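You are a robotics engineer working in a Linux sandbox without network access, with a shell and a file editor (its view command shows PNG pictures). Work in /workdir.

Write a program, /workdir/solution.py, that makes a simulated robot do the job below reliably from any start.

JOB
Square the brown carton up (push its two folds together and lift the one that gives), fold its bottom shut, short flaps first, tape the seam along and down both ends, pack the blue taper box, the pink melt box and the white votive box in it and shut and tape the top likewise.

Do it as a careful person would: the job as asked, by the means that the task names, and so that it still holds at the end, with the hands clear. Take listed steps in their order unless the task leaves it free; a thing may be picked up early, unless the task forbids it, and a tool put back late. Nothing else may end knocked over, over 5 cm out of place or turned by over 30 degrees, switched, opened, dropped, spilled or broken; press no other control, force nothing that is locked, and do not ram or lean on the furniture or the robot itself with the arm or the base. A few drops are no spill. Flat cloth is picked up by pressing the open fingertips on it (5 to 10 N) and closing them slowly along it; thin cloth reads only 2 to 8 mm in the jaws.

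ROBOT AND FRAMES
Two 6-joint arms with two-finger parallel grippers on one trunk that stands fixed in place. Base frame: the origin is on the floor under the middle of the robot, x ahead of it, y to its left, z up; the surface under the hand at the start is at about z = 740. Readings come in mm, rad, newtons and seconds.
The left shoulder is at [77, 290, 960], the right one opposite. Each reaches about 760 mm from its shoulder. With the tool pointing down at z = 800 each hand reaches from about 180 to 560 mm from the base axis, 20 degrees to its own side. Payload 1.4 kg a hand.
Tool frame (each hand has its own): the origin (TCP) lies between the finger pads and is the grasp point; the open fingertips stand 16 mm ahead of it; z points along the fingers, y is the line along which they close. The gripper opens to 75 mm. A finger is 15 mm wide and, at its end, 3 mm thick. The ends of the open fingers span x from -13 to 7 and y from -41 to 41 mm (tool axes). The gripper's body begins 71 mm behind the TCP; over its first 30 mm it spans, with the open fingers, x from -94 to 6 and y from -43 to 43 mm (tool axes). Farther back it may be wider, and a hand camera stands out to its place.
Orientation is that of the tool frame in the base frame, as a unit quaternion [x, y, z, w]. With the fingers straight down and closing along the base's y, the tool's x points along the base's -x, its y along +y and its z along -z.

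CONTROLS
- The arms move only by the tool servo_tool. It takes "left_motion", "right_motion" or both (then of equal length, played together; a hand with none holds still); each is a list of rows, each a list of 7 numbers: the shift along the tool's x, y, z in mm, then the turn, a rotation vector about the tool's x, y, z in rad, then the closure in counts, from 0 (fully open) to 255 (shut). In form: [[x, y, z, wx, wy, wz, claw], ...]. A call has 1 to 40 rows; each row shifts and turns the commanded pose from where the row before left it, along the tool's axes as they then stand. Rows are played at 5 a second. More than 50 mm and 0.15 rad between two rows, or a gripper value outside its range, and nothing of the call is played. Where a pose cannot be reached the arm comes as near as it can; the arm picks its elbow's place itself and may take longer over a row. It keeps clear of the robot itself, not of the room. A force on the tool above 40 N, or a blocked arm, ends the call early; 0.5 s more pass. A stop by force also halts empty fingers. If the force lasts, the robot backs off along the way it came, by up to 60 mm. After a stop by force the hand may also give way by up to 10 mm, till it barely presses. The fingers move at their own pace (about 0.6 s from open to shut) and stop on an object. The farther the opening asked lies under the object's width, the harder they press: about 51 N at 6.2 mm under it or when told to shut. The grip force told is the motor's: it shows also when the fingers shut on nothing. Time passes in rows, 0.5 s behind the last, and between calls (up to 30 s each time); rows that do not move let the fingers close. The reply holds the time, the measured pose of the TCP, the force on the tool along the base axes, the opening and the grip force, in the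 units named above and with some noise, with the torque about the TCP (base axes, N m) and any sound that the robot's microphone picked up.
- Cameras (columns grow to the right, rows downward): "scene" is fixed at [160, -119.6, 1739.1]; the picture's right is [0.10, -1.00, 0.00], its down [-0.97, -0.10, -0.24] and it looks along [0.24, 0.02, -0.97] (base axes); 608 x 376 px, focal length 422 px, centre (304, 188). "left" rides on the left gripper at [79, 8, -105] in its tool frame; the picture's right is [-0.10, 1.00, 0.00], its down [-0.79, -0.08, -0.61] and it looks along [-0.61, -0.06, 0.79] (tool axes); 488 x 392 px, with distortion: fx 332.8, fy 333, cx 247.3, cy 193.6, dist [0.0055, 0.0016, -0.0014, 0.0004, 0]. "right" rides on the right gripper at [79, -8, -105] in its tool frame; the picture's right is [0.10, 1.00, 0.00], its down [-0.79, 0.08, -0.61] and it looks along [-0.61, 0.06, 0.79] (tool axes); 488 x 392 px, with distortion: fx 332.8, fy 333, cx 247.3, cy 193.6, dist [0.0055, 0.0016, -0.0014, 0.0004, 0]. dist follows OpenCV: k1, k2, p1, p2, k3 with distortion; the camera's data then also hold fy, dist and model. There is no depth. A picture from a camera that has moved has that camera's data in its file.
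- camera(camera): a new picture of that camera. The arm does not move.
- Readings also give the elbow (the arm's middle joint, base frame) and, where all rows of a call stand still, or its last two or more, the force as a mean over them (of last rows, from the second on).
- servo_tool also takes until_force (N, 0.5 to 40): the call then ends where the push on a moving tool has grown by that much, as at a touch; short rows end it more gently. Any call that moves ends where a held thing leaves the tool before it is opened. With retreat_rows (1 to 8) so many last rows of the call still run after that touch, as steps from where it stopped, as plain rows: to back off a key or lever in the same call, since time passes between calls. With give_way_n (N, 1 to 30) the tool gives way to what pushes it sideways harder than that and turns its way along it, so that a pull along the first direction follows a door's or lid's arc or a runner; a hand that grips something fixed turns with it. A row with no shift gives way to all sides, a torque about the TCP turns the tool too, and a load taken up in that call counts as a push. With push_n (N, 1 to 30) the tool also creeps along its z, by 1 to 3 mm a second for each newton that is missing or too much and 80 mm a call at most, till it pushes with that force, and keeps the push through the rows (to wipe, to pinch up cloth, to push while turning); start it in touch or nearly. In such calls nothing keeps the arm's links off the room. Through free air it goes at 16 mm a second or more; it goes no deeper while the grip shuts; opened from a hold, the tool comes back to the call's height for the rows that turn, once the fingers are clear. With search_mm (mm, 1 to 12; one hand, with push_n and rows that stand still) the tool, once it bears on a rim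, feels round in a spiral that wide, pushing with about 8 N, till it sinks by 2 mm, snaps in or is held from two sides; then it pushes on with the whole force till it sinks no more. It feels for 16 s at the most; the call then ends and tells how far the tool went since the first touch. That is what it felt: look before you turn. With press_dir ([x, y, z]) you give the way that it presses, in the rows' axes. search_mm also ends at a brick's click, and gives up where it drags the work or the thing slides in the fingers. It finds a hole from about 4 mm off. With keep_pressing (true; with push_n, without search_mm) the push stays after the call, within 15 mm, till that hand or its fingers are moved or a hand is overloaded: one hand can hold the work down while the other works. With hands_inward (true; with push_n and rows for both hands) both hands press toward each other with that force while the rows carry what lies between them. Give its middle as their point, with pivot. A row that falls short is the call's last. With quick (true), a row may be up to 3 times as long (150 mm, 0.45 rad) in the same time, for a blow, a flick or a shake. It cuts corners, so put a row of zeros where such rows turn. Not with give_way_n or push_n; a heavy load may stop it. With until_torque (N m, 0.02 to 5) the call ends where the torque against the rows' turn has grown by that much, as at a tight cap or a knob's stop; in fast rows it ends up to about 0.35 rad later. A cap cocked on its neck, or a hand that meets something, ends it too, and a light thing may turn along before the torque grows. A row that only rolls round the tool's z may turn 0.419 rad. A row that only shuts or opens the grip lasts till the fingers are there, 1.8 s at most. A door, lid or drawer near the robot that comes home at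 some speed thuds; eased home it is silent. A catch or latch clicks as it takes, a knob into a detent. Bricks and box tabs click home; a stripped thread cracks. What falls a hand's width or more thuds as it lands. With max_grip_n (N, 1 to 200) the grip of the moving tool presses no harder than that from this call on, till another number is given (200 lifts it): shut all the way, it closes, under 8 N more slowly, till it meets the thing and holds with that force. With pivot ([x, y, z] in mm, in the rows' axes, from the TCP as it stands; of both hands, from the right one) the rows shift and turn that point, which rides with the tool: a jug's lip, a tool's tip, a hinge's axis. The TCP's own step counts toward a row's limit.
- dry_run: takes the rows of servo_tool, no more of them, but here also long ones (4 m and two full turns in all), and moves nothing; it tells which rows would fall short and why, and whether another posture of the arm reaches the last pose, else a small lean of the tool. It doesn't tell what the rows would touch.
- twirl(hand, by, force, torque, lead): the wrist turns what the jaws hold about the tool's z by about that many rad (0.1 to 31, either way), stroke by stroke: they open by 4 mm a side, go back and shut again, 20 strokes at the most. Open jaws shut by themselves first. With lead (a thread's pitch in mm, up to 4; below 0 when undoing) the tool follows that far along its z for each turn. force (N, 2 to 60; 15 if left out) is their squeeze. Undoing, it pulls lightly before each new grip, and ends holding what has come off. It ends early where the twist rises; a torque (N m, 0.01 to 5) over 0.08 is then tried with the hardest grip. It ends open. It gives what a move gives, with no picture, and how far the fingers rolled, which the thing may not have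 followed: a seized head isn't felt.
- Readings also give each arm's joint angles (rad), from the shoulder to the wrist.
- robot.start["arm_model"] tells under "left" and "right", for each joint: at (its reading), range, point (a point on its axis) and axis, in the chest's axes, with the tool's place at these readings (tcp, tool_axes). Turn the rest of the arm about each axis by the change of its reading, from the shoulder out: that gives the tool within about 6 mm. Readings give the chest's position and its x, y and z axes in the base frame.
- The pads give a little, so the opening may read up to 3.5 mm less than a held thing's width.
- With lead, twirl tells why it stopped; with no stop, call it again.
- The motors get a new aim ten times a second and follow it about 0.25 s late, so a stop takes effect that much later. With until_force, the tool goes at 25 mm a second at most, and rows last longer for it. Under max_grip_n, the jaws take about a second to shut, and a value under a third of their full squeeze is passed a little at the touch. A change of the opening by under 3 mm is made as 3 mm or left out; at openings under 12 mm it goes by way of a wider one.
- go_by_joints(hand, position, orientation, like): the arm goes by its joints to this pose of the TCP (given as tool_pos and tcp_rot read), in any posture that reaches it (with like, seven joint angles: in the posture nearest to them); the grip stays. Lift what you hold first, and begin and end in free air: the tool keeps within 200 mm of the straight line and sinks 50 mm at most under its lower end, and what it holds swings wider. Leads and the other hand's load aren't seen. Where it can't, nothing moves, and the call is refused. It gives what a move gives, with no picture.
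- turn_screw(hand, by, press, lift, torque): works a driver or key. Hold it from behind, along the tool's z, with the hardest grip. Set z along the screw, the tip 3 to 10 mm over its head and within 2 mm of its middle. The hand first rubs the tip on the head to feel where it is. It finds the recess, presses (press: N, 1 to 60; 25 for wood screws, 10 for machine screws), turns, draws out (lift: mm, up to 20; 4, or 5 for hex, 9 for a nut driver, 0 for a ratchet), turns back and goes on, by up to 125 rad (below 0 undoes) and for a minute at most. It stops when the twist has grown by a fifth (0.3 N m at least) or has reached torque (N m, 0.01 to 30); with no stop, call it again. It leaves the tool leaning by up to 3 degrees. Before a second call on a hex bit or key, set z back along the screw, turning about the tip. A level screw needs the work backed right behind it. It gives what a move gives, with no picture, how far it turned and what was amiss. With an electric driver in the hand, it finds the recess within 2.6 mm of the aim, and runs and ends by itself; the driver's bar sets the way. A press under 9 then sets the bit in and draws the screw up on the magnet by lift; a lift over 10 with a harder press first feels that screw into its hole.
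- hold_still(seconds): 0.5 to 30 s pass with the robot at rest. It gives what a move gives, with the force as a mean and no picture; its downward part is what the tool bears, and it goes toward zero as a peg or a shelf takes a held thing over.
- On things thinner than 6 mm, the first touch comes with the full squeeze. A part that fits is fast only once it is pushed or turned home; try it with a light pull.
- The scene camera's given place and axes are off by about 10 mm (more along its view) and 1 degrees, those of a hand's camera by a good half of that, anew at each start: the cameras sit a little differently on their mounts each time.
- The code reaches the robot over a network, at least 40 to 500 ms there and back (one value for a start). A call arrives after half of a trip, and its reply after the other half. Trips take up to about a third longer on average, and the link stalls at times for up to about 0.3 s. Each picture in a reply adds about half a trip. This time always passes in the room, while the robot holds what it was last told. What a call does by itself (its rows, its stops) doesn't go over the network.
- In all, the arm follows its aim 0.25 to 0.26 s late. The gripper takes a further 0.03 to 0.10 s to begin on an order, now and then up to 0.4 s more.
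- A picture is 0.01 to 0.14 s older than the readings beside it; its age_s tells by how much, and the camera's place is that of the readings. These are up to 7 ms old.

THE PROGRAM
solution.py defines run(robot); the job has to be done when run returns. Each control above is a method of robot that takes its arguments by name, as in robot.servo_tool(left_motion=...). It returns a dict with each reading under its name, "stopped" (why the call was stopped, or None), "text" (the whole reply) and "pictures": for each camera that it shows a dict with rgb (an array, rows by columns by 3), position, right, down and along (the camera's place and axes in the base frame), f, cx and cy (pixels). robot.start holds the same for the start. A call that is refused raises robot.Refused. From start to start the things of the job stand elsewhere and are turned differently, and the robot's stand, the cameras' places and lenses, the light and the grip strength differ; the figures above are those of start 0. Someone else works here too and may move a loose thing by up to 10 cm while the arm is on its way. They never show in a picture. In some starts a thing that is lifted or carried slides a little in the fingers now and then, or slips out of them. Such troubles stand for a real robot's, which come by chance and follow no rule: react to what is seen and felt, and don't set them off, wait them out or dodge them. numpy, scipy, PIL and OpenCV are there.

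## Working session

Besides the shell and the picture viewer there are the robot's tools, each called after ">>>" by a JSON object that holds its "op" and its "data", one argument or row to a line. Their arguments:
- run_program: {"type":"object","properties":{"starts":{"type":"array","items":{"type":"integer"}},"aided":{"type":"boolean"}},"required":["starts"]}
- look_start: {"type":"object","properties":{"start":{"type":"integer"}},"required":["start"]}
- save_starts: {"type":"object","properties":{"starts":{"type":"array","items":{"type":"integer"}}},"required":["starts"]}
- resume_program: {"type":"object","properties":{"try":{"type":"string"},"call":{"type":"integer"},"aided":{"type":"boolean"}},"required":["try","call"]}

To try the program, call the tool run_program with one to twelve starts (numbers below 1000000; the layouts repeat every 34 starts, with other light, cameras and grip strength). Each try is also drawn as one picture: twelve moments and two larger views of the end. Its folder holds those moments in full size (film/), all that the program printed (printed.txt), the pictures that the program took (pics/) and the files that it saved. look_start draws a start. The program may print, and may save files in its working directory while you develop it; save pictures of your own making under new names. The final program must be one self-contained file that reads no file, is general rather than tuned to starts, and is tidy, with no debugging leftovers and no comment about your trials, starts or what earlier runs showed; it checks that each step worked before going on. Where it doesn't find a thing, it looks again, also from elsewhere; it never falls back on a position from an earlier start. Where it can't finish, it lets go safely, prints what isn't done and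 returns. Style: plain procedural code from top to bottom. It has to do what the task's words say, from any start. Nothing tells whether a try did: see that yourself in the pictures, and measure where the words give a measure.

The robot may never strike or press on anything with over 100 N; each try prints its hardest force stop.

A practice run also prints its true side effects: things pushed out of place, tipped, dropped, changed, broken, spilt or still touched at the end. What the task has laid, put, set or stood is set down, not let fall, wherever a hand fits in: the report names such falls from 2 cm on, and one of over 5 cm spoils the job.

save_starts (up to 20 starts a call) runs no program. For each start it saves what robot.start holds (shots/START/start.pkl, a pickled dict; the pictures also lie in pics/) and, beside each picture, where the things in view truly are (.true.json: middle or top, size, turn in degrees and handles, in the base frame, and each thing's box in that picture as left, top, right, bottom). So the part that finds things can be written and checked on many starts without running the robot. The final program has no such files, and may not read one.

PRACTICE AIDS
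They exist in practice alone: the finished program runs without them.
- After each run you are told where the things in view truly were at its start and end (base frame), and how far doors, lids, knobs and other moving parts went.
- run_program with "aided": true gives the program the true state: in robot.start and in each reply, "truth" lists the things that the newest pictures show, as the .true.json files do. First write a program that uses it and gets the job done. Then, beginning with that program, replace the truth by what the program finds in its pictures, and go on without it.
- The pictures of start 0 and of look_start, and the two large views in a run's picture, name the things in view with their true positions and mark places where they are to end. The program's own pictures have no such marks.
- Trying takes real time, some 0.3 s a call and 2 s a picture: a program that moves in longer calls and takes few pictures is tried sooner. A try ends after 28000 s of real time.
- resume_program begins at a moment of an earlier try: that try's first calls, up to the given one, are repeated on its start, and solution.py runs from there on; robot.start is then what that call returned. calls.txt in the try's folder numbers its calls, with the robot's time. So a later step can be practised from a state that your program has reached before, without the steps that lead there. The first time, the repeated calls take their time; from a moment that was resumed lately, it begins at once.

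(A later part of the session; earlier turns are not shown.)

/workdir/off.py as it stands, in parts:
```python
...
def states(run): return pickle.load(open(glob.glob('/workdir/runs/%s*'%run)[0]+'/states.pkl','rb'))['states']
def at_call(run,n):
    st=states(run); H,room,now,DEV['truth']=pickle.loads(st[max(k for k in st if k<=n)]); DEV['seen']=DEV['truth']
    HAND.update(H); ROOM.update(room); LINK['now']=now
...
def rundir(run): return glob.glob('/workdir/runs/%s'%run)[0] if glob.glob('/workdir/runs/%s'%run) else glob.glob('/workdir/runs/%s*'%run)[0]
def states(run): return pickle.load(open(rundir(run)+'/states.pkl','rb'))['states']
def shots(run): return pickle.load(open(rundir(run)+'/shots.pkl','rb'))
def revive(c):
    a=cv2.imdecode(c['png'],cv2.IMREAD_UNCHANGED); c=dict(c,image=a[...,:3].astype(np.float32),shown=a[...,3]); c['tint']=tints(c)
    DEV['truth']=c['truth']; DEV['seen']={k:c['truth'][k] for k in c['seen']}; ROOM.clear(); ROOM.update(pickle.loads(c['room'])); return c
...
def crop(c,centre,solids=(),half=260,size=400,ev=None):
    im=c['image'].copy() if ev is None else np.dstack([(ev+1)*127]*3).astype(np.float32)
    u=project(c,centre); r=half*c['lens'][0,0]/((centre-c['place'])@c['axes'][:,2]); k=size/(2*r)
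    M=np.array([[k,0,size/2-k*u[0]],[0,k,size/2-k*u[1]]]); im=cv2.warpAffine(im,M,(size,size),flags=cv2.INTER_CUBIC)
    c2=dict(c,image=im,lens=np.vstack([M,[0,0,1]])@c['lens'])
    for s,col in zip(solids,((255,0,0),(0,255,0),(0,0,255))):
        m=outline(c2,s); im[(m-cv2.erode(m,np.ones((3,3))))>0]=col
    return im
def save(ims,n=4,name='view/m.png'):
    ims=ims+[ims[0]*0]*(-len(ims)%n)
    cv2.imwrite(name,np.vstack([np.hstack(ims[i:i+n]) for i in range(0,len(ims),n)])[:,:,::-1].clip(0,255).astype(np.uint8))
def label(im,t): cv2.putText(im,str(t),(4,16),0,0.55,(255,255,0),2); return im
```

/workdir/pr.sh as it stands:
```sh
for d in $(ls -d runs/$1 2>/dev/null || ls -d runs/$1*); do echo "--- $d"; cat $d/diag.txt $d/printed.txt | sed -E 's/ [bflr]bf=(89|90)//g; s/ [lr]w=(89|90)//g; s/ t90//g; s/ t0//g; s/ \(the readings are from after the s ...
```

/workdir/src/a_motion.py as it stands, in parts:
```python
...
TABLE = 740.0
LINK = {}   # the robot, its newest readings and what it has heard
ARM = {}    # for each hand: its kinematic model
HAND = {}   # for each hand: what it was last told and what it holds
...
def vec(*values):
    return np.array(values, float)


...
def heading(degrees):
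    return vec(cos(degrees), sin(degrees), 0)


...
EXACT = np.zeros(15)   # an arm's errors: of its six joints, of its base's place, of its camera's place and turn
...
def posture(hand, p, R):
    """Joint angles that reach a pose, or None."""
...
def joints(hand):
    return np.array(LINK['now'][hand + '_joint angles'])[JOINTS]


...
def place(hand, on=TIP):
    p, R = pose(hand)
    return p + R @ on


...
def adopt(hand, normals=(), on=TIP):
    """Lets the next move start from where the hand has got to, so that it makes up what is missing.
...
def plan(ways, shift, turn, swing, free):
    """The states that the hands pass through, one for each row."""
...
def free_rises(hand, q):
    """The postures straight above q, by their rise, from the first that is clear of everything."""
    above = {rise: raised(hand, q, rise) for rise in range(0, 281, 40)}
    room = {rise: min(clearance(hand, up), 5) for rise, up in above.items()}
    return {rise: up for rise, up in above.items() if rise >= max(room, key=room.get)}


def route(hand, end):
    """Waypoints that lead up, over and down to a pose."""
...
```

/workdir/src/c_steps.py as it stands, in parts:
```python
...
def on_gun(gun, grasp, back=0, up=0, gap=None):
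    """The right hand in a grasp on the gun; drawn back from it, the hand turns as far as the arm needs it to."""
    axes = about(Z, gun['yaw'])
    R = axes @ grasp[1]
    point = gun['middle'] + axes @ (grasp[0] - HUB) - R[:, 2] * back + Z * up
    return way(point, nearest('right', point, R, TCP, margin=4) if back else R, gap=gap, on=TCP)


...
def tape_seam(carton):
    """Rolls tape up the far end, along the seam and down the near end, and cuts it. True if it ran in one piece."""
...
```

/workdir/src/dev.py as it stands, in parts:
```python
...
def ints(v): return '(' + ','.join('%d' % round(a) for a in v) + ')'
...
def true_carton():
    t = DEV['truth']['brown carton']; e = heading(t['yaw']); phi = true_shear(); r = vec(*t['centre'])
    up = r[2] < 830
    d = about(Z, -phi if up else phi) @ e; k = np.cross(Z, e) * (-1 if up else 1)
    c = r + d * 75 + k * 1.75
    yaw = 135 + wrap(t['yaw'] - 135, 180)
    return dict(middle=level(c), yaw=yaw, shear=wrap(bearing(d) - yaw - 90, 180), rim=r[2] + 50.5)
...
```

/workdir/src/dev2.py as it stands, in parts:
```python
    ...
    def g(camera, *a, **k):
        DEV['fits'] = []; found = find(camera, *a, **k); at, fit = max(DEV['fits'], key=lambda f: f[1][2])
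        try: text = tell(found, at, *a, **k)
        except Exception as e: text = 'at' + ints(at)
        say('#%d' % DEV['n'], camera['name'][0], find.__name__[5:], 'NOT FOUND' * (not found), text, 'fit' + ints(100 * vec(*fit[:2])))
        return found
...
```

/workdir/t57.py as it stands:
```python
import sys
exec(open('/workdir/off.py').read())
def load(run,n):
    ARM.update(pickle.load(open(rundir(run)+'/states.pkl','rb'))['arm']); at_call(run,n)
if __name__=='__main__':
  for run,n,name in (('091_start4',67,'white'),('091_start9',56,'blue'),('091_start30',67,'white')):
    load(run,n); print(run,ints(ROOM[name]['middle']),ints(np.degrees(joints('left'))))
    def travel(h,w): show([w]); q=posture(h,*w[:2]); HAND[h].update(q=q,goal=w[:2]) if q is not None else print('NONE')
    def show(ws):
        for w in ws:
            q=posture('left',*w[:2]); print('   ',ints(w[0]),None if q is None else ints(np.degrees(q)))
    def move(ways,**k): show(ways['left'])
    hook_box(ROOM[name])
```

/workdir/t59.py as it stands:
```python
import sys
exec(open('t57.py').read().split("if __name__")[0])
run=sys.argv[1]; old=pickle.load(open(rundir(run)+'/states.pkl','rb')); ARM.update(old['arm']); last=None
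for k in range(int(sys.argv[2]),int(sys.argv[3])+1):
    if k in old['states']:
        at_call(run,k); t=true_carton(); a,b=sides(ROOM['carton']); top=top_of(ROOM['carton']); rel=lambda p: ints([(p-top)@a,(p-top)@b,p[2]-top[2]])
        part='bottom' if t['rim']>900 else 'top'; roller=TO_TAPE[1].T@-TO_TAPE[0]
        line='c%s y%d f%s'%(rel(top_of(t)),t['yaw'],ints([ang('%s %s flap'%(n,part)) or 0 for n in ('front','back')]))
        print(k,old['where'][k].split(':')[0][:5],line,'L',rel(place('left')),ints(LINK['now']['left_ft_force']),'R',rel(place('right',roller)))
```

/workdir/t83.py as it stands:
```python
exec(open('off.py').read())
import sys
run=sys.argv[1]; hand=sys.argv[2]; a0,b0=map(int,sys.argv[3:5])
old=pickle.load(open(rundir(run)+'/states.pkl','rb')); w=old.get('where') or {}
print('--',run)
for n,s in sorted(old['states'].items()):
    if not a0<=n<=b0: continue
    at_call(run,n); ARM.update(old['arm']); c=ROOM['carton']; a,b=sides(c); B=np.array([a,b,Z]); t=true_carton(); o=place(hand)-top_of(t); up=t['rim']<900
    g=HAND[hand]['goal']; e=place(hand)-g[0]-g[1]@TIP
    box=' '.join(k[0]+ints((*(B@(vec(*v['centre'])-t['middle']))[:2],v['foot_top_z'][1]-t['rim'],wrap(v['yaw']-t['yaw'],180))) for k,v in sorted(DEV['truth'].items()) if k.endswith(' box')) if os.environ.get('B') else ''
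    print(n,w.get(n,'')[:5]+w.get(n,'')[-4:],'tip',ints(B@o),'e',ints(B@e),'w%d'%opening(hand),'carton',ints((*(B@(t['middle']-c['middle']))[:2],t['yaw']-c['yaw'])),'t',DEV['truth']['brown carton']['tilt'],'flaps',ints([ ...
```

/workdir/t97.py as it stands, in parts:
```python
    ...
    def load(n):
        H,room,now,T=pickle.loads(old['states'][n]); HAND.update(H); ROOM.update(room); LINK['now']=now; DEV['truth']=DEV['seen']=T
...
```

```bash
cd /workdir && python3 t83.py 100_start142 left 266 281 | cut -c1-150;  python3 t83.py 100_start142 right 268 281 | cut -c1-150; python3 t83.py 100_start151 left 256 300 | cut -c1-150 | grep -v "take_\|lay_g\|shift"
```

```text
-- 100_start142
266 fold_1184 tip (42,55,-3) e (8,9,-3) w0 carton (-5,-17,-1) t 90 flaps (91,92,66,90) F (8,-1,15) z (-7,34,-94) 
267 fold_1186 tip (34,67,104) e (2,-1,0) w0 carton (-4,-21,-2) t 90 flaps (91,92,46,48) F (1,-1,-4) z (-29,33,-90) 
268 park::512 tip (723,-327,105) e (5,6,-4) w0 carton (-4,-21,-2) t 90 flaps (91,92,46,48) F (2,-4,4) z (20,-27,-94) 
269 shoot:519 tip (723,-327,105) e (5,6,-4) w0 carton (-4,-21,-2) t 90 flaps (91,92,46,48) F (2,-4,4) z (20,-27,-94) 
270 align1132 tip (8,-114,-38) e (7,7,-1) w60 carton (-1,-1,0) t 90 flaps (91,92,46,48) F (8,5,1) z (-27,78,-57) 
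271 align1132 tip (7,-114,-36) e (7,7,1) w60 carton (-1,-1,0) t 90 flaps (91,92,46,48) F (8,4,0) z (-28,77,-57) 
272 align1133 tip (8,-93,-60) e (7,4,1) w60 carton (-1,3,3) t 90 flaps (91,92,46,47) F (9,4,1) z (-23,80,-56) 
273 align1135 tip (8,-85,-61) e (5,-3,2) w59 carton (-3,0,16) t 90 flaps (91,92,46,47) F (5,-6,1) z (-22,80,-55) 
274 align1135 tip (8,-84,-61) e (5,-3,2) w59 carton (-3,0,16) t 90 flaps (91,92,46,47) F (3,-7,1) z (-22,80,-55) 
275 align1135 tip (8,-84,-61) e (5,-3,2) w59 carton (-3,0,16) t 90 flaps (91,92,46,47) F (3,-6,1) z (-22,80,-55) 
276 align1135 tip (3,-88,-60) e (4,-6,2) w59 carton (1,-8,16) t 90 flaps (91,92,46,47) F (7,-3,0) z (-25,79,-56) 
277 align1135 tip (-6,-94,-63) e (4,-8,-2) w59 carton (9,-38,19) t 90 flaps (91,92,46,47) F (0,-7,-3) z (-29,74,-60) 
278 align1136 tip (-9,-98,-60) e (1,-12,1) w59 carton (9,-39,19) t 90 flaps (91,92,46,47) F (1,-2,-3) z (-30,73,-61) 
279 align1137 tip (-9,-127,-48) e (1,-1,3) w60 carton (9,-39,19) t 90 flaps (91,92,46,47) F (5,4,0) z (-38,73,-57) 
280 mark:1848 tip (-9,-127,-48) e (2,-1,3) w60 carton (11,4,19) t 90 flaps (91,92,46,47) F (5,4,1) z (-38,73,-57) 
281 park::512 tip (721,-270,105) e (3,1,-5) w60 carton (11,4,19) t 90 flaps (91,92,46,47) F (3,-5,4) z (20,-27,-94) 
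-- 100_start142
268 park::512 tip (77,671,108) e (4,-1,-2) w39 carton (-4,-21,-2) t 90 flaps (91,92,46,48) F (0,1,1) z (-14,32,-94) 
269 shoot:519 tip (77,671,108) e (4,-1,-2) w39 carton (-4,-21,-2) t 90 flaps (91,92,46,48) F (0,1,1) z (-14,32,-94) 
270 align1132 tip (56,673,108) e (4,-1,-2) w39 carton (-1,-1,0) t 90 flaps (91,92,46,48) F (-2,1,1) z (-15,32,-94) 
271 align1132 tip (-1,124,-38) e (-1,2,-2) w59 carton (-1,-1,0) t 90 flaps (91,92,46,48) F (-1,2,2) z (2,-86,-51) 
272 align1133 tip (0,91,-64) e (-1,1,-2) w59 carton (-1,3,3) t 90 flaps (91,92,46,47) F (1,3,3) z (1,-85,-52) 
273 align1135 tip (-9,85,-66) e (-12,4,-3) w59 carton (-3,0,16) t 90 flaps (91,92,46,47) F (0,11,2) z (-3,-85,-52) 
274 align1135 tip (-10,85,-66) e (-13,4,-3) w59 carton (-3,0,16) t 90 flaps (91,92,46,47) F (0,10,4) z (-3,-85,-53) 
275 align1135 tip (-10,85,-66) e (-13,4,-4) w59 carton (-3,0,16) t 90 flaps (91,92,46,47) F (-1,12,3) z (-3,-85,-53) 
276 align1135 tip (-14,83,-65) e (-13,2,-4) w59 carton (1,-8,16) t 90 flaps (91,92,46,47) F (0,10,2) z (-3,-85,-53) 
277 align1135 tip (-27,79,-63) e (-17,3,-2) w59 carton (9,-38,19) t 90 flaps (91,92,46,47) F (-1,11,4) z (-5,-85,-52) 
278 align1136 tip (-26,81,-65) e (-16,3,-4) w59 carton (9,-39,19) t 90 flaps (91,92,46,47) F (1,6,3) z (-5,-85,-53) 
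279 align1137 tip (-11,117,-54) e (-1,-1,-2) w59 carton (9,-39,19) t 90 flaps (91,92,46,47) F (-2,-4,-4) z (1,-86,-51) 
280 mark:1848 tip (-11,117,-54) e (0,-1,-2) w59 carton (11,4,19) t 90 flaps (91,92,46,47) F (-2,-2,-4) z (2,-86,-51) 
281 park::512 tip (44,714,110) e (1,2,0) w59 carton (11,4,19) t 90 flaps (91,92,46,47) F (-2,0,-4) z (-16,31,-94) 
-- 100_start151
256 park::512 tip (713,-363,111) e (0,0,2) w0 carton (-1,-8,0) t 90 flaps (91,93,47,-5) F (2,-4,4) z (20,-29,-94) 
257 shoot:519 tip (713,-363,111) e (0,0,2) w0 carton (-1,-8,0) t 90 flaps (91,93,47,-5) F (2,-4,4) z (20,-29,-94) 
258 fold_1172 tip (35,122,106) e (9,5,-3) w0 carton (0,-3,0) t 90 flaps (91,93,47,-5) F (9,-2,-2) z (-18,61,-77) 
259 fold_1173 tip (27,116,72) e (1,-1,-12) w0 carton (0,-3,0) t 90 flaps (91,93,47,-5) F (5,-1,0) z (-15,59,-80) 
260 fold_1175 tip (26,109,69) e (-1,0,-4) w0 carton (-1,-4,0) t 90 flaps (91,93,47,-4) F (-1,3,5) z (-17,57,-80) 
261 fold_1175 tip (27,91,67) e (0,-5,-4) w0 carton (-1,-9,0) t 90 flaps (91,93,47,10) F (-2,3,6) z (-16,57,-80) 
262 fold_1175 tip (27,87,66) e (0,0,1) w0 carton (-1,-17,-1) t 90 flaps (91,93,47,13) F (-3,4,9) z (-15,58,-80) 
263 fold_1175 tip (26,69,57) e (0,-4,3) w0 carton (0,-19,-1) t 90 flaps (91,93,47,28) F (0,2,10) z (-15,56,-81) 
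264 fold_1175 tip (27,43,33) e (0,-11,-8) w0 carton (-1,-13,-1) t 90 flaps (91,93,48,56) F (0,1,11) z (-13,53,-84) 
265 fold_1175 tip (27,42,27) e (0,-3,3) w0 carton (0,-12,-1) t 90 flaps (91,93,56,61) F (6,0,9) z (-11,55,-83) 
266 fold_1184 tip (26,38,19) e (-3,-8,3) w0 carton (0,-17,-1) t 90 flaps (91,93,57,64) F (-2,2,10) z (-13,44,-89) 
267 fold_1184 tip (33,68,3) e (2,2,-1) w0 carton (-1,-37,0) t 90 flaps (91,93,62,64) F (8,1,8) z (-11,36,-93) 
268 fold_1184 tip (34,75,0) e (4,9,0) w0 carton (-1,-37,0) t 90 flaps (91,93,62,63) F (-5,2,11) z (-11,33,-94) 
269 fold_1186 tip (30,96,105) e (-1,-1,1) w0 carton (-2,-50,-2) t 90 flaps (91,93,47,34) F (1,-1,-3) z (-30,34,-89) 
270 mark:1848 tip (30,96,107) e (-1,-1,3) w0 carton (-2,-50,-2) t 90 flaps (91,93,47,34) F (0,-1,-3) z (-31,34,-89) 
271 park::512 tip (711,-324,110) e (0,-1,1) w0 carton (-2,-50,-2) t 90 flaps (91,93,47,34) F (1,-4,4) z (19,-29,-94) 
272 shoot:519 tip (711,-324,110) e (0,-1,1) w0 carton (-2,-50,-2) t 90 flaps (91,93,47,34) F (1,-4,4) z (19,-29,-94) 
274 shoot:519 tip (712,-322,109) e (1,1,0) w0 carton (-2,-50,-2) t 90 flaps (91,93,47,34) F (2,-3,3) z (19,-28,-94) 
285 park::512 tip (712,-321,109) e (1,2,-1) w0 carton (-2,-50,-2) t 90 flaps (91,93,47,34) F (2,-2,2) z (19,-28,-94) 
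286 shoot:519 tip (712,-321,109) e (1,2,-1) w0 carton (-2,-50,-2) t 90 flaps (91,93,47,34) F (2,-2,2) z (19,-28,-94) 
287 shoot:519 tip (712,-321,109) e (1,2,-1) w0 carton (-2,-50,-2) t 90 flaps (91,93,47,34) F (2,-2,2) z (19,-28,-94) 
288 align1132 tip (0,-112,-31) e (0,6,5) w60 carton (0,-3,-1) t 90 flaps (91,93,47,34) F (-1,-1,1) z (-31,75,-59) 
289 align1132 tip (0,-112,-33) e (0,7,4) w60 carton (0,-3,-1) t 90 flaps (91,93,47,34) F (-2,-1,3) z (-31,75,-59) 
290 align1133 tip (4,-96,-64) e (0,-1,-2) w60 carton (-3,1,3) t 90 flaps (91,93,46,34) F (2,1,2) z (-28,77,-57) 
291 align1135 tip (12,-86,-64) e (4,-7,-3) w60 carton (-8,-3,18) t 90 flaps (91,93,46,34) F (4,-8,2) z (-26,78,-57) 
292 align1135 tip (11,-86,-66) e (4,-7,-3) w60 carton (-8,-3,18) t 90 flaps (91,93,46,34) F (6,-7,1) z (-26,78,-57) 
293 align1135 tip (11,-86,-68) e (5,-7,-6) w60 carton (-8,-2,18) t 90 flaps (91,93,46,34) F (4,-7,0) z (-26,77,-58) 
294 align1135 tip (14,-85,-67) e (5,-6,-6) w60 carton (-11,5,17) t 90 flaps (91,93,46,34) F (1,-9,1) z (-25,77,-58) 
295 align1135 tip (25,-82,-68) e (3,-7,-6) w60 carton (-22,34,14) t 90 flaps (91,93,46,34) F (8,-6,0) z (-20,80,-57) 
296 align1136 tip (24,-84,-67) e (3,-9,-5) w60 carton (-21,35,14) t 90 flaps (91,93,46,34) F (3,-3,0) z (-20,80,-57) 
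297 align1137 tip (17,-120,-46) e (-3,-5,5) w60 carton (-21,35,14) t 90 flaps (91,93,46,34) F (-2,-1,-3) z (-28,77,-58) 
298 park::512 tip (753,-320,114) e (3,-1,4) w60 carton (-23,-7,16) t 90 flaps (91,93,46,34) F (2,-4,4) z (22,-29,-93) 
299 shoot:519 tip (753,-320,114) e (3,-1,4) w60 carton (-23,-7,16) t 90 flaps (91,93,46,34) F (2,-4,4) z (22,-29,-93) 
```

```bash
cd /workdir && python3 t83.py 100_start156 right 450 470 | cut -c1-150; G='#4[56][0-9]' W=260 sh pr.sh 100_start156;  python3 t86.py '100*' | cut -c1-100; cat > t102.py <<'E'
exec(open('off.py').read())
import traceback
run='100_start138'; old=pickle.load(open(rundir(run)+'/states.pkl','rb')); ARM.update(old['arm'])
for n in (400,401,402,403,404):
    if n in old['states']: at_call(run,n); print(n,old['where'][n],ints(np.degrees(joints('right'))),ints(place('right')),HAND['right']['load'] is not None)
end=on_gun(*HAND['right']['taken'],up=70)
for w in route('right',end): print(ints(w[0]),posture('right',*w[:2]))
print({k:ints(np.degrees(v)) for k,v in free_rises('right',joints('right')).items()})
E
python3 t102.py
```

```text
-- 100_start156
450 carry1113 tip (-69,38,38) e (-30,-23,6) w2 carton (32,-41,-124) t 90 flaps (0,0,1,4) F (-3,-4,-3) z (-15,-12,-98) 
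452 lift_:399 tip (-75,33,112) e (-10,-8,1) w39 carton (30,-39,-125) t 90 flaps (0,0,1,1) F (-5,-3,0) z (-28,-19,-94) 
453 park::512 tip (740,34,186) e (-2,2,3) w39 carton (-31,13,-180) t 90 flaps (0,0,1,1) F (4,2,3) z (29,17,-94) 
454 shoot:519 tip (740,34,186) e (-2,2,3) w39 carton (-31,13,-180) t 90 flaps (0,0,1,1) F (4,2,3) z (29,17,-94) 
455 carry1109 tip (-7,73,100) e (0,-4,1) w55 carton (0,1,-181) t 90 flaps (0,0,1,1) F (7,-3,-2) z (-28,11,-95) 
456 carry1110 tip (-12,76,37) e (-6,-1,4) w55 carton (0,1,-181) t 90 flaps (0,0,1,1) F (10,-4,-2) z (-19,7,-98) 
460 ancho:263 tip (-17,80,34) e (0,0,0) w2 carton (0,-2,-180) t 90 flaps (0,0,1,4) F (10,-4,0) z (-22,7,-97) 
462 lift_:399 tip (-8,76,149) e (0,0,18) w20 carton (1,-1,-180) t 90 flaps (0,0,1,1) F (2,-1,-2) z (-37,13,-92) 
464 park::512 tip (740,28,184) e (-2,1,0) w20 carton (1,-1,-180) t 90 flaps (0,0,1,1) F (2,2,3) z (30,18,-94) 
465 shoot:519 tip (740,28,184) e (-2,1,0) w20 carton (1,-1,-180) t 90 flaps (0,0,1,1) F (2,2,3) z (30,18,-94) 
466 carry1109 tip (-6,74,95) e (0,-4,-4) w55 carton (-1,1,-180) t 90 flaps (0,0,1,1) F (6,-2,-3) z (-26,11,-96) 
467 carry1110 tip (-2,75,26) e (2,-2,-8) w55 carton (-1,1,-180) t 90 flaps (0,0,1,1) F (8,-3,-2) z (-15,5,-99) 
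469 carry1112 tip (2,78,32) e (-26,9,-3) w2 carton (0,-2,-181) t 88 flaps (0,0,1,2) F (-7,2,-1) z (-14,6,-99) 
470 carry1113 tip (3,76,30) e (-19,6,-2) w2 carton (5,-3,-181) t 88 flaps (0,0,1,1) F (-9,1,-1) z (-12,4,-99) 
--- runs/100_start156
#454 s standing  (461,-5,50,3,842) err(-1,1,1,-3) true(0,0,1,1) fit(62,94)
   #458 carry:1112 stopped in row 2 (right hand): the force on the tool passed its limit at 40 N
!! #460 pack the blue box: stopped in row 2 (right hand): the force on the tool passed its limit  pack:1695 bring:1534 carry:1112
#465 s standing  (459,-4,51,3,842) err(-1,0,0,-2) true(0,0,1,1) fit(63,94)
100_start138 grip 59 
    T#391 z 2 0 0 7 t91 ......................................
100_start142 grip 61 
    T#316 z -44 -2 -2 -2 t90 .......r.r..r...r..rr....rrrrr..r.....
    T#630 z 0 -2 -2 -1 t90 ....rrr.r.r..rr....rrrr....r....r.r..s
100_start146 grip 59 
    T#274 z -41 0 0 -2 t89 ....rrr...r..rr....rrrrr.r......rrrs..
    T#585 z 0 0 0 0 t89 ....rrr....rrrr....rrrrr.r.....rrrs...
100_start150 grip 53 
    T#412 z 0 -3 -3 1 t91 ....rrr.r..r.rr....rrrrrr......rrr..s.
    T#715 z 0 -2 -2 1 t91 ....rrr.r.r.rr.r...rrrr.r....r..rr..s.
100_start153 grip 53 
    T#300 z -43 0 0 -1 t94 .......r.r..r...r.....rrr.r.....r..rrs
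    T#643 z 1 0 0 3 t91 ....rs...r....rr....rrrrr..r....rrrs..
100_start154 grip 60 
    T#284 z -41 -2 -2 1 t90 ..r....rr.r.r..rr....rrrr.r.r.....rrrs
    T#589 z 1 -1 -1 0 t93 ..r.srr.r.r.rrr....rrrrr........rrrs..
100_start156 grip 60 
    T#290 z -42 0 0 10 t91 ....rr.r....sr.r.....rrr......rrr..s..
    T#354 z -1 -4 -3 5 t92 ....rrr.r...rrr....rrrr.r......rrr..s.
    T#691 z -45 -3 -3 6 t92 ....rrr.r..r.rr....rrrrrr......rrrs.s.
100_start157 grip 55 
    T#327 z -41 0 0 -1 t97 ......................................
    T#367 z 1 0 0 4 t90 .......rr.r....rr.....rrr....r....rrrs
    T#700 z 1 -1 0 3 t90 ....rr.r..r..rr....rrrrrr......rrrs...
100_start164 grip 51 
    T#368 z 4 2 2 2 t91 ....r.r..r.rrr....rrrr.r.....rrrs.....
    T#688 z 1 0 0 0 t91 ..r....r.rr...rrr....rrrr.r.......rrrs
100_start166 grip 59 
    T#293 z -41 -2 -2 5 t90 ....rr..r..r..rr....rrrr.r...r...rrr..
    T#611 z 0 -2 -2 4 t91 ....rr.rr....rr....rrrrrr......rrr..s.
400 arch:499 (-1,63,8,59,30,-41) (661,-172,1057) True
402 lift_off:399 (-1,62,8,60,30,-43) (659,-172,1068) True
403 park:512 (-1,62,7,60,30,-43) (659,-171,1069) True
404 grip:387 (-1,63,7,60,30,-43) (659,-171,1069) True
(650,-186,1083) [-0.   1.   0.3  0.9  0.5 -0.7]
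(403,-524,1125) [-0.8  0.1  1.3  1.   1.3  1.2]
(403,-524,845) [-0.8  0.7  1.4  1.   1.3  1.2]
{0: '(-1,63,7,60,30,-43)', 40: '(-1,62,7,60,30,-43)', 80: '(-1,62,7,60,30,-43)', 120: '(-1,62,7,60,30,-43)', 160: '(-1,61,7,60,30,-43)', 200: '(-1,61,7,60,30,-43)', 240: '(-1,61,7,60,30,-43)', 280: '(-1,65,7,60,30,-43)'}
```

```bash
cd /workdir && python3 t83.py 100_start156 right 436 500 | grep -v "park\|shoot" | cut -c1-150; G='#4[3-9][0-9] s st' W=260 sh pr.sh 100_start156; python3 t59.py 100_start156 299 316 | cut -c1-150;  G='#3[01][0-9].*heard' W=260 sh pr.sh 100_start156
```

```text
-- 100_start156
436 turn_1151 tip (0,227,-11) e (1,-3,7) w0 carton (1,-148,2) t 82 flaps (0,0,1,1) F (-1,10,1) z (1,-99,-15) 
437 turn_1151 tip (3,73,-9) e (2,-3,6) w0 carton (-2,6,2) t 81 flaps (0,0,1,1) F (5,7,3) z (1,-98,-19) 
438 turn_1151 tip (-3,75,-15) e (2,-2,6) w0 carton (4,4,0) t 84 flaps (0,0,1,1) F (5,8,2) z (1,-98,-22) 
439 turn_1152 tip (-7,81,-13) e (-1,-1,5) w0 carton (5,-1,1) t 90 flaps (0,0,1,1) F (1,5,-2) z (0,-94,-35) 
440 turn_1153 tip (-5,93,-12) e (1,-1,1) w0 carton (5,-1,1) t 90 flaps (0,0,1,1) F (1,-1,-3) z (0,-91,-41) 
441 turn_1154 tip (-5,127,24) e (0,0,1) w0 carton (5,-1,1) t 90 flaps (0,0,1,1) F (1,-1,-2) z (0,-90,-44) 
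444 mark:1848 tip (434,593,195) e (0,6,11) w0 carton (-4,-2,0) t 90 flaps (0,0,1,1) F (-1,2,2) z (4,37,-93) 
446 carry1109 tip (-6,74,98) e (-4,-4,0) w56 carton (-3,-2,0) t 90 flaps (0,0,1,1) F (6,2,-2) z (-9,-5,-99) 
447 carry1110 tip (-1,78,33) e (0,0,0) w56 carton (-3,-2,0) t 90 flaps (0,0,1,1) F (-1,-1,2) z (0,0,-100) 
449 carry1112 tip (-68,37,34) e (-26,-26,2) w2 carton (36,-42,-125) t 90 flaps (0,0,1,3) F (9,6,-2) z (-14,-13,-98) 
450 carry1113 tip (-69,38,38) e (-30,-23,6) w2 carton (32,-41,-124) t 90 flaps (0,0,1,4) F (-3,-4,-3) z (-15,-12,-98) 
452 lift_:399 tip (-75,33,112) e (-10,-8,1) w39 carton (30,-39,-125) t 90 flaps (0,0,1,1) F (-5,-3,0) z (-28,-19,-94) 
455 carry1109 tip (-7,73,100) e (0,-4,1) w55 carton (0,1,-181) t 90 flaps (0,0,1,1) F (7,-3,-2) z (-28,11,-95) 
456 carry1110 tip (-12,76,37) e (-6,-1,4) w55 carton (0,1,-181) t 90 flaps (0,0,1,1) F (10,-4,-2) z (-19,7,-98) 
460 ancho:263 tip (-17,80,34) e (0,0,0) w2 carton (0,-2,-180) t 90 flaps (0,0,1,4) F (10,-4,0) z (-22,7,-97) 
462 lift_:399 tip (-8,76,149) e (0,0,18) w20 carton (1,-1,-180) t 90 flaps (0,0,1,1) F (2,-1,-2) z (-37,13,-92) 
466 carry1109 tip (-6,74,95) e (0,-4,-4) w55 carton (-1,1,-180) t 90 flaps (0,0,1,1) F (6,-2,-3) z (-26,11,-96) 
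467 carry1110 tip (-2,75,26) e (2,-2,-8) w55 carton (-1,1,-180) t 90 flaps (0,0,1,1) F (8,-3,-2) z (-15,5,-99) 
469 carry1112 tip (2,78,32) e (-26,9,-3) w2 carton (0,-2,-181) t 88 flaps (0,0,1,2) F (-7,2,-1) z (-14,6,-99) 
470 carry1113 tip (3,76,30) e (-19,6,-2) w2 carton (5,-3,-181) t 88 flaps (0,0,1,1) F (-9,1,-1) z (-12,4,-99) 
472 lift_:399 tip (-8,79,128) e (-10,5,17) w39 carton (10,-3,-180) t 90 flaps (0,0,1,1) F (-6,3,3) z (-30,11,-95) 
475 take_1311 tip (730,23,187) e (-1,0,3) w39 carton (-2,0,-180) t 90 flaps (0,0,1,1) F (2,1,3) z (30,18,-94) 
477 take_1318 tip (730,23,186) e (-1,0,3) w39 carton (-2,0,-180) t 90 flaps (0,0,1,1) F (4,2,2) z (30,18,-94) 
479 take_1323 tip (730,23,186) e (-1,0,3) w39 carton (-2,0,-180) t 90 flaps (0,0,1,1) F (3,1,3) z (30,17,-94) 
481 take_1330 tip (730,22,186) e (-1,0,3) w39 carton (-2,0,-180) t 90 flaps (0,0,1,1) F (2,1,3) z (30,17,-94) 
483 lower1349 tip (730,23,186) e (-1,0,2) w39 carton (-2,0,-180) t 90 flaps (0,0,1,1) F (3,1,2) z (30,18,-94) 
484 lower1351 tip (730,22,186) e (-1,0,2) w39 carton (-2,0,-180) t 90 flaps (0,0,1,1) F (1,2,2) z (30,18,-94) 
485 lower1351 tip (730,22,186) e (-1,0,2) w39 carton (-2,0,-180) t 90 flaps (0,0,1,1) F (2,1,2) z (30,18,-94) 
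486 lower1351 tip (730,22,184) e (-1,0,2) w39 carton (-2,0,-180) t 91 flaps (0,0,1,0) F (2,1,1) z (30,18,-94) 
487 lower1356 tip (729,22,182) e (-1,0,2) w39 carton (-1,1,-180) t 91 flaps (0,0,1,0) F (2,1,2) z (30,18,-94) 
489 lower1359 tip (729,23,184) e (-1,0,2) w39 carton (-2,0,-180) t 90 flaps (0,0,1,-1) F (1,1,2) z (30,18,-94) 
490 mark:1848 tip (729,23,184) e (-1,0,2) w39 carton (-2,0,-180) t 90 flaps (0,0,1,-1) F (1,1,2) z (30,18,-94) 
493 take_1311 tip (729,23,185) e (-1,0,2) w39 carton (-1,-1,-180) t 90 flaps (0,0,1,-1) F (1,0,1) z (30,18,-94) 
495 take_1318 tip (729,23,185) e (-1,0,2) w39 carton (-1,-1,-180) t 90 flaps (0,0,1,-1) F (1,0,0) z (30,18,-94) 
497 take_1323 tip (729,23,185) e (-1,0,2) w39 carton (-1,-1,-180) t 90 flaps (0,0,1,-1) F (1,1,0) z (30,18,-94) 
499 take_1330 tip (729,24,185) e (-2,0,2) w39 carton (-1,-1,-180) t 90 flaps (0,0,1,-1) F (0,-1,0) z (30,18,-94) 
500 lower1349 tip (729,24,185) e (-2,0,2) w39 carton (-1,-1,-180) t 90 flaps (0,0,1,-1) F (0,1,-1) z (30,18,-94) 
--- runs/100_start156
#443 s standing  (491,-45,175,3,842) err(-4,-1,0,-5) true(0,0,1,1) fit(70,99)
#445 s standing  (491,-45,175,3,842) err(-3,-1,0,-4) true(0,0,1,1) fit(72,100)
#454 s standing  (461,-5,50,3,842) err(-1,1,1,-3) true(0,0,1,1) fit(62,94)
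#465 s standing  (459,-4,51,3,842) err(-1,0,0,-2) true(0,0,1,1) fit(63,94)
#474 s standing  (449,-10,51,3,842) err(-2,-1,0,-1) true(0,0,1,1) fit(65,92)
#492 s standing  (448,-10,51,3,844) err(0,-1,0,0) true(0,0,1,-1) fit(59,92)
299 arch c(-1,-4,0) y145 f(90,90) L (60,-1,2) (-1,0,19) R (-176,-2,-42)
300 tape_ c(-1,-4,0) y145 f(90,90) L (60,-1,2) (-1,0,19) R (-147,1,-55)
301 tape_ c(-1,-4,0) y145 f(90,90) L (60,-1,2) (-2,0,18) R (-117,-1,-56)
302 tape_ c(-1,-4,0) y145 f(90,90) L (60,-1,2) (-1,-1,18) R (-115,0,-54)
303 tape_ c(-1,-4,0) y145 f(90,90) L (60,-1,2) (-2,1,19) R (-114,1,-53)
304 tape_ c(-1,-4,0) y145 f(90,90) L (60,-1,2) (-1,1,19) R (-112,-1,-39)
305 tape_ c(-1,-4,0) y145 f(90,90) L (61,-1,2) (-2,0,18) R (-113,-1,-27)
306 tape_ c(-1,-4,0) y145 f(90,90) L (61,-1,2) (-1,-1,19) R (-113,-1,-14)
307 tape_ c(-1,-4,0) y145 f(90,90) L (60,-1,2) (-2,0,18) R (-81,-10,5)
308 tape_ c(-1,-4,0) y145 f(90,90) L (60,-1,2) (-1,0,18) R (-85,-1,24)
309 tape_ c(-1,-4,0) y145 f(90,90) L (60,-1,2) (-1,-1,18) R (-71,9,5)
310 tape_ c(-1,-4,0) y145 f(90,90) L (60,-1,2) (-1,-1,17) R (-73,3,4)
311 tape_ c(-1,-4,0) y145 f(90,90) L (60,-1,2) (-1,1,17) R (-76,-4,4)
312 tape_ c(-1,-4,0) y145 f(90,90) L (60,-1,2) (-1,0,18) R (-50,-4,3)
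313 tape_ c(-1,-4,0) y145 f(90,90) L (60,-1,2) (-2,0,18) R (-22,1,4)
314 stead c(-2,-4,0) y145 f(90,90) L (70,-1,27) (0,0,-2) R (-21,1,4)
315 stead c(-2,-4,0) y145 f(90,90) L (46,-61,7) (0,-1,2) R (-21,1,4)
316 stead c(-2,-3,0) y145 f(90,90) L (46,-59,4) (1,0,8) R (-20,1,4)
--- runs/100_start156
   #303 tape_seam:1443 heard: rip
   #304 tape_seam:1446 heard: rip
   #306 tape_seam:1447 heard: rip
   #311 tape_seam:1458 heard: snap, rip
   #312 tape_seam:1458 heard: rip
   #314 steady:1403 heard: rip
```

```bash
cd /workdir && for r in 099_start106 099_start111 099_start114 099_start115 099_start127 098_start124 098_start131 100_start150 100_start156; do echo $r; G='== 1[67]|s standing' W=60 sh pr.sh $r | sed -n '/== 16/,/== 17/p' | grep standing | awk '{printf "%s %s  ", $1, $4}'; echo; done; ls runs/100_start156/pics | sed -n '1,200p' | tr '\n' ' ' | cut -c1-1500; grep -n "^45[5-9]\|^46[0-2]" runs/100_start156/calls.txt
```

```text
099_start106
#436 (477,-36,174,3,842)  #445 (432,-9,51,3,842)  
099_start111
#402 tape12  #411 (431,-4,50,3,842)  #433 (429,-6,50,3,842)  #502 (429,-6,50,3,842)  
099_start114
#397 (472,-95,164,3,842)  #406 (437,-14,50,3,842)  
099_start115
#396 (490,-42,173,3,842)  #405 (441,-15,51,3,842)  
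099_start127
#385 (485,-41,175,2,842)  #394 (435,-15,51,2,842)  
098_start124
#440 (483,-46,173,2,842)  #449 (447,-4,52,2,842)  
098_start131
#401 (477,-44,175,3,842)  #410 (427,-16,48,3,842)  
100_start150
#506 (492,-50,173,3,842)  #515 (419,-19,50,3,842)  
100_start156
#445 (491,-45,175,3,842)  #454 (461,-5,50,3,842)  #465 (459,-4,51,3,842)  #474 (449,-10,51,3,842)  
000_left.json 000_left.png 000_right.json 000_right.png 000_scene.json 000_scene.png 006_scene.json 006_scene.png 007_scene.json 007_scene.png 011_left.json 011_left.png 014_left.json 014_left.png 016_left.json 016_left.png 019_left.json 019_left.png 021_left.json 021_left.png 024_left.json 024_left.png 029_right.json 029_right.png 031_right.json 031_right.png 034_right.json 034_right.png 038_right.json 038_right.png 041_right.json 041_right.png 043_right.json 043_right.png 046_scene.json 046_scene.png 049_scene.json 049_scene.png 050_scene.json 050_scene.png 051_scene.json 051_scene.png 052_scene.json 052_scene.png 053_scene.json 053_scene.png 054_scene.json 054_scene.png 058_left.json 058_left.png 060_left.json 060_left.png 073_left.json 073_left.png 075_left.json 075_left.png 091_scene.json 091_scene.png 096_scene.json 096_scene.png 101_scene.json 101_scene.png 106_scene.json 106_scene.png 108_left.json 108_left.png 110_left.json 110_left.png 112_left.json 112_left.png 115_left.json 115_left.png 126_scene.json 126_scene.png 138_scene.json 138_scene.png 168_scene.json 168_scene.png 170_scene.json 170_scene.png 181_scene.json 181_scene.png 183_scene.json 183_scene.png 200_scene.json 200_scene.png 218_scene.json 218_scene.png 236_scene.json 236_scene.png 257_scene.json 257_scene.png 266_scene.json 266_scene.png 280_scene.json 280_scene.png 292_scene.json 292_scene.png 307_scene.json 307_scene.png 309_right.json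 309_right.png 321_scene.json 321_scene.png 322_scene.json 322_sce
455:455 1209.5 s servo_tool
456:456 1211.2 s servo_tool
457:457 1213.0 s servo_tool
458:458 1214.3 s servo_tool
459:459 1215.4 s go_by_joints
460:460 1216.5 s go_by_joints
461:461 1218.2 s servo_tool
462:462 1220.5 s servo_tool
```

```bash
cd /workdir && cat > t103.py <<'E'
exec(open('off.py').read())
say=lambda *a,**k:None
run='100_start156'; ims=[]
for c0 in shots(run):
    if 400<c0['n']<476 and (c0['name']!='scene' or c0['n'] in (443,454,465,474)):
        c=revive(c0); t=true_carton(); ims.append(label(crop(c,t['middle']+Z*(60 if c0['name']=='scene' else 140),half=240),(c0['n'],c0['name'])))
print(len(ims)); save(ims[-8:],3)
E
python3 t103.py
```

```text
5
```

View /workdir/view/m.png

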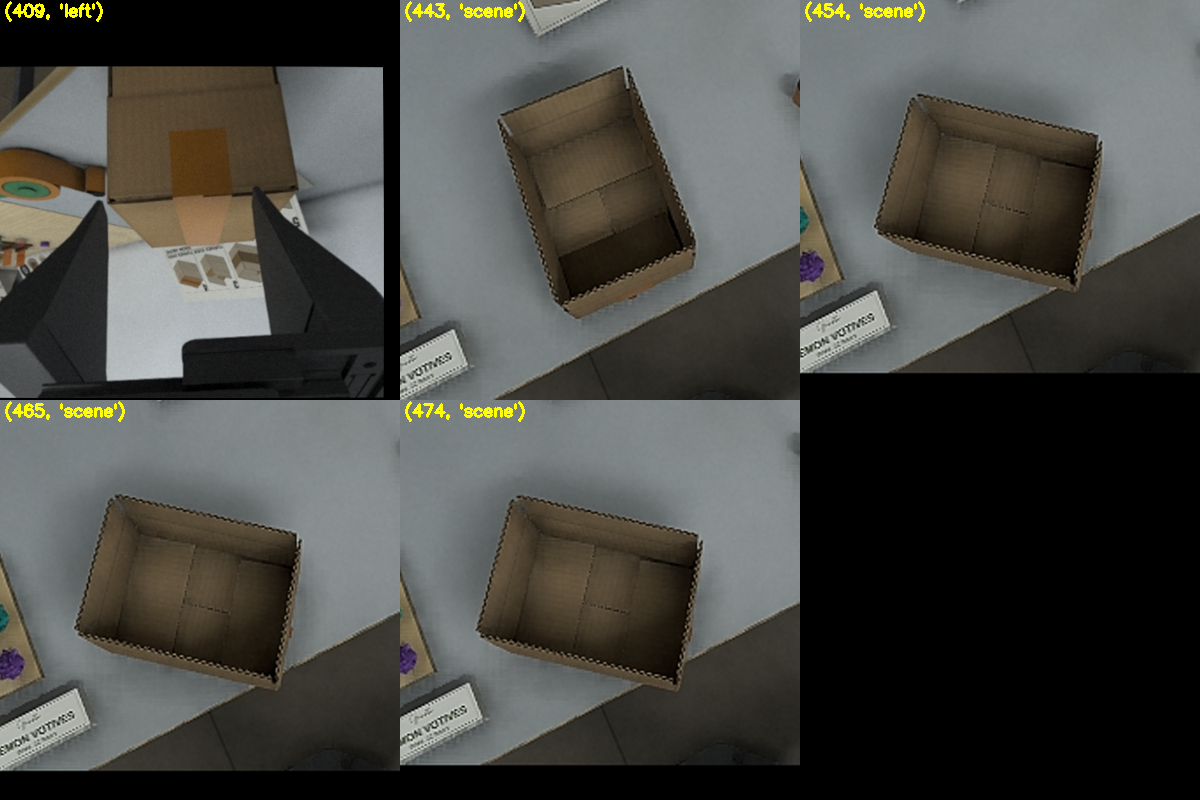

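```bash
cd /workdir && cat > t104.py <<'E'
exec(open('off.py').read())
for run,ns in (('100_start156',(447,449,450,456,460,467,469,470)),('099_start127',range(387,392)),('099_start115',range(398,403)),('098_start124',range(442,447))):
    old=pickle.load(open(rundir(run)+'/states.pkl','rb')); ARM.update(old['arm']); print(run,np.round(ARM['right']['errors'][:9],1))
    for n in ns:
        if n in old['states']:
            at_call(run,n); H=HAND['right']; print(n,old['where'][n],'q',ints(np.degrees(joints('right'))),'goal',ints(np.degrees(H['q'])),'told',ints(np.degrees(H['told'])),'tip',ints(place('right')),'F',ints(LINK['now']['right_ft_force']))
E
python3 t104.py
```

```text
100_start156 [-0.1 -0.  -0.2  5.8  0.6  0.  22.4  0.8 -6.1]
447 carry:1110 q (21,51,50,73,90,26) goal (21,50,52,72,89,26) told (21,52,52,71,90,26) tip (485,-123,875) F (1,1,2)
449 carry:1112 q (31,61,30,73,88,-19) goal (31,61,31,80,89,-19) told (32,63,30,79,89,-20) tip (521,-44,879) F (-10,-5,-2)
450 carry:1113 q (31,62,28,74,89,-19) goal (31,61,31,80,89,-19) told (31,59,32,86,91,-20) tip (525,-47,883) F (4,3,-3)
456 carry:1110 q (32,61,30,72,89,-20) goal (31,62,30,73,90,-20) told (31,63,29,74,88,-19) tip (527,-44,880) F (-9,-5,-2)
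460 anchor:263 q (32,61,31,69,89,-20) goal (31,61,31,69,89,-20) told (31,63,30,72,89,-20) tip (531,-40,878) F (-10,-6,0)
467 carry:1110 q (32,62,32,72,89,-21) goal (32,62,30,73,90,-21) told (31,63,29,74,89,-20) tip (519,-49,868) F (-7,-4,-2)
469 carry:1112 q (31,62,30,74,89,-19) goal (31,61,31,80,89,-19) told (31,59,32,81,90,-18) tip (516,-52,875) F (6,4,-1)
470 carry:1113 q (31,61,30,76,89,-19) goal (31,61,31,80,89,-19) told (31,58,33,87,88,-20) tip (509,-55,875) F (7,7,-1)
099_start127 [-0.2  0.1 -0.3  0.4 -0.7  2.3 -0.1 -5.3 -3. ]
387 carry:1108 q (22,57,41,80,91,25) goal (22,56,42,80,91,25) told (22,57,41,80,92,26) tip (486,-119,872) F (-6,-4,-2)
389 carry:1110 q (31,62,29,81,91,-22) goal (31,61,31,80,91,-22) told (31,63,30,79,92,-23) tip (494,-65,881) F (-8,-5,0)
390 carry:1111 q (31,59,33,79,91,-23) goal (31,61,31,80,91,-22) told (31,59,32,78,92,-24) tip (493,-65,883) F (6,4,2)
099_start115 [ 1.1  0.2  0.3 -1.  -0.  -3.1 -3.9 -6.8  2.8]
398 carry:1108 q (21,56,42,80,90,31) goal (21,56,42,80,90,31) told (21,58,41,81,91,32) tip (481,-117,870) F (-7,-3,-2)
400 carry:1110 q (30,61,30,81,90,-16) goal (30,61,32,80,90,-17) told (30,63,31,80,91,-18) tip (489,-65,879) F (-2,0,2)
401 carry:1111 q (30,61,30,81,90,-17) goal (30,61,32,80,90,-17) told (30,59,33,79,91,-18) tip (490,-65,880) F (-2,-2,-2)
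098_start124 [ 0.7  0.3  0.4  3.6  0.8 -2.5 19.8 -4.2 -2.1]
442 carry:1093 q (21,48,56,72,89,31) goal (21,48,56,72,89,31) told (21,49,57,71,90,32) tip (473,-127,874) F (0,0,2)
444 carry:1095 q (31,60,30,77,89,-16) goal (31,60,31,80,89,-16) told (31,62,30,81,90,-17) tip (506,-57,884) F (-9,-5,-1)
445 carry:1096 q (31,61,30,78,89,-17) goal (31,60,31,80,89,-16) told (31,63,32,84,90,-18) tip (503,-61,881) F (5,5,9)
```

```bash
cd /workdir && cat > t105.py <<'E'
exec(open('off.py').read())
import traceback
run='100_start138'; old=pickle.load(open(rundir(run)+'/states.pkl','rb')); ARM.update(old['arm']); at_call(run,402)
end=on_gun(*HAND['right']['taken'],up=70); adopt('right'); print(ints(np.degrees(HAND['right']['q'])))
try: plan(dict(right=route('right',end)),30,0.11,True,True)
except Trouble: print(traceback.format_exc()[-500:])
class Got(Exception): pass
def arch(hand,end,on,rise): raise Got(end)
for e in (EXACT,np.r_[0.2,0.6,-0.7,-5.8,-0.2,-2.2,-26.,-1.7,3.5,[0]*6]):
  ARM['right']['errors']=e
  for x0 in (445,462):
    for d in (0,20,40,60):
        out=[]
        for yaw in (135,139,143,147,151,155):
            try: tape_seam(dict(middle=vec(x0,-100,TABLE)+heading(53)*d,yaw=yaw,rim=916))
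            except Got as g: q=posture('right',*g.args[0][:2]); out.append(None if q is None else int(np.degrees(q[2])))
        print(x0,d,out)
E
python3 t105.py
```

```text
(-1,62,9,59,30,-43)
Traceback (most recent call last):
  File "/workdir/t105.py", line 5, in <module>
    try: plan(dict(right=route('right',end)),30,0.11,True,True)
         ~~~~^^^^^^^^^^^^^^^^^^^^^^^^^^^^^^^^^^^^^^^^^^^^^^^^^^
  File "<string>", line 321, in plan
  File "<string>", line 294, in advance
  File "<string>", line 31, in check
Trouble: a pose is out of reach

445 0 [84, 78, 72, 64, 55, 44]
445 20 [82, 75, 68, 60, 50, 37]
445 40 [78, 72, 64, 55, 44, 24]
445 60 [74, 67, 59, 49, 35, None]
462 0 [79, 73, 65, 57, 46, 28]
462 20 [76, 69, 61, 52, 39, None]
462 40 [72, 65, 56, 45, 27, None]
462 60 [68, 60, 50, 36, None, None]
445 0 [78, 71, 63, 54, 42, 14]
445 20 [74, 67, 59, 48, 33, None]
445 40 [70, 63, 53, 41, 13, None]
445 60 [66, 57, 47, 29, None, None]
462 0 [72, 64, 55, 43, 20, None]
462 20 [68, 60, 50, 35, None, None]
462 40 [63, 54, 42, 14, None, None]
462 60 [58, 48, 31, None, None, None]
```

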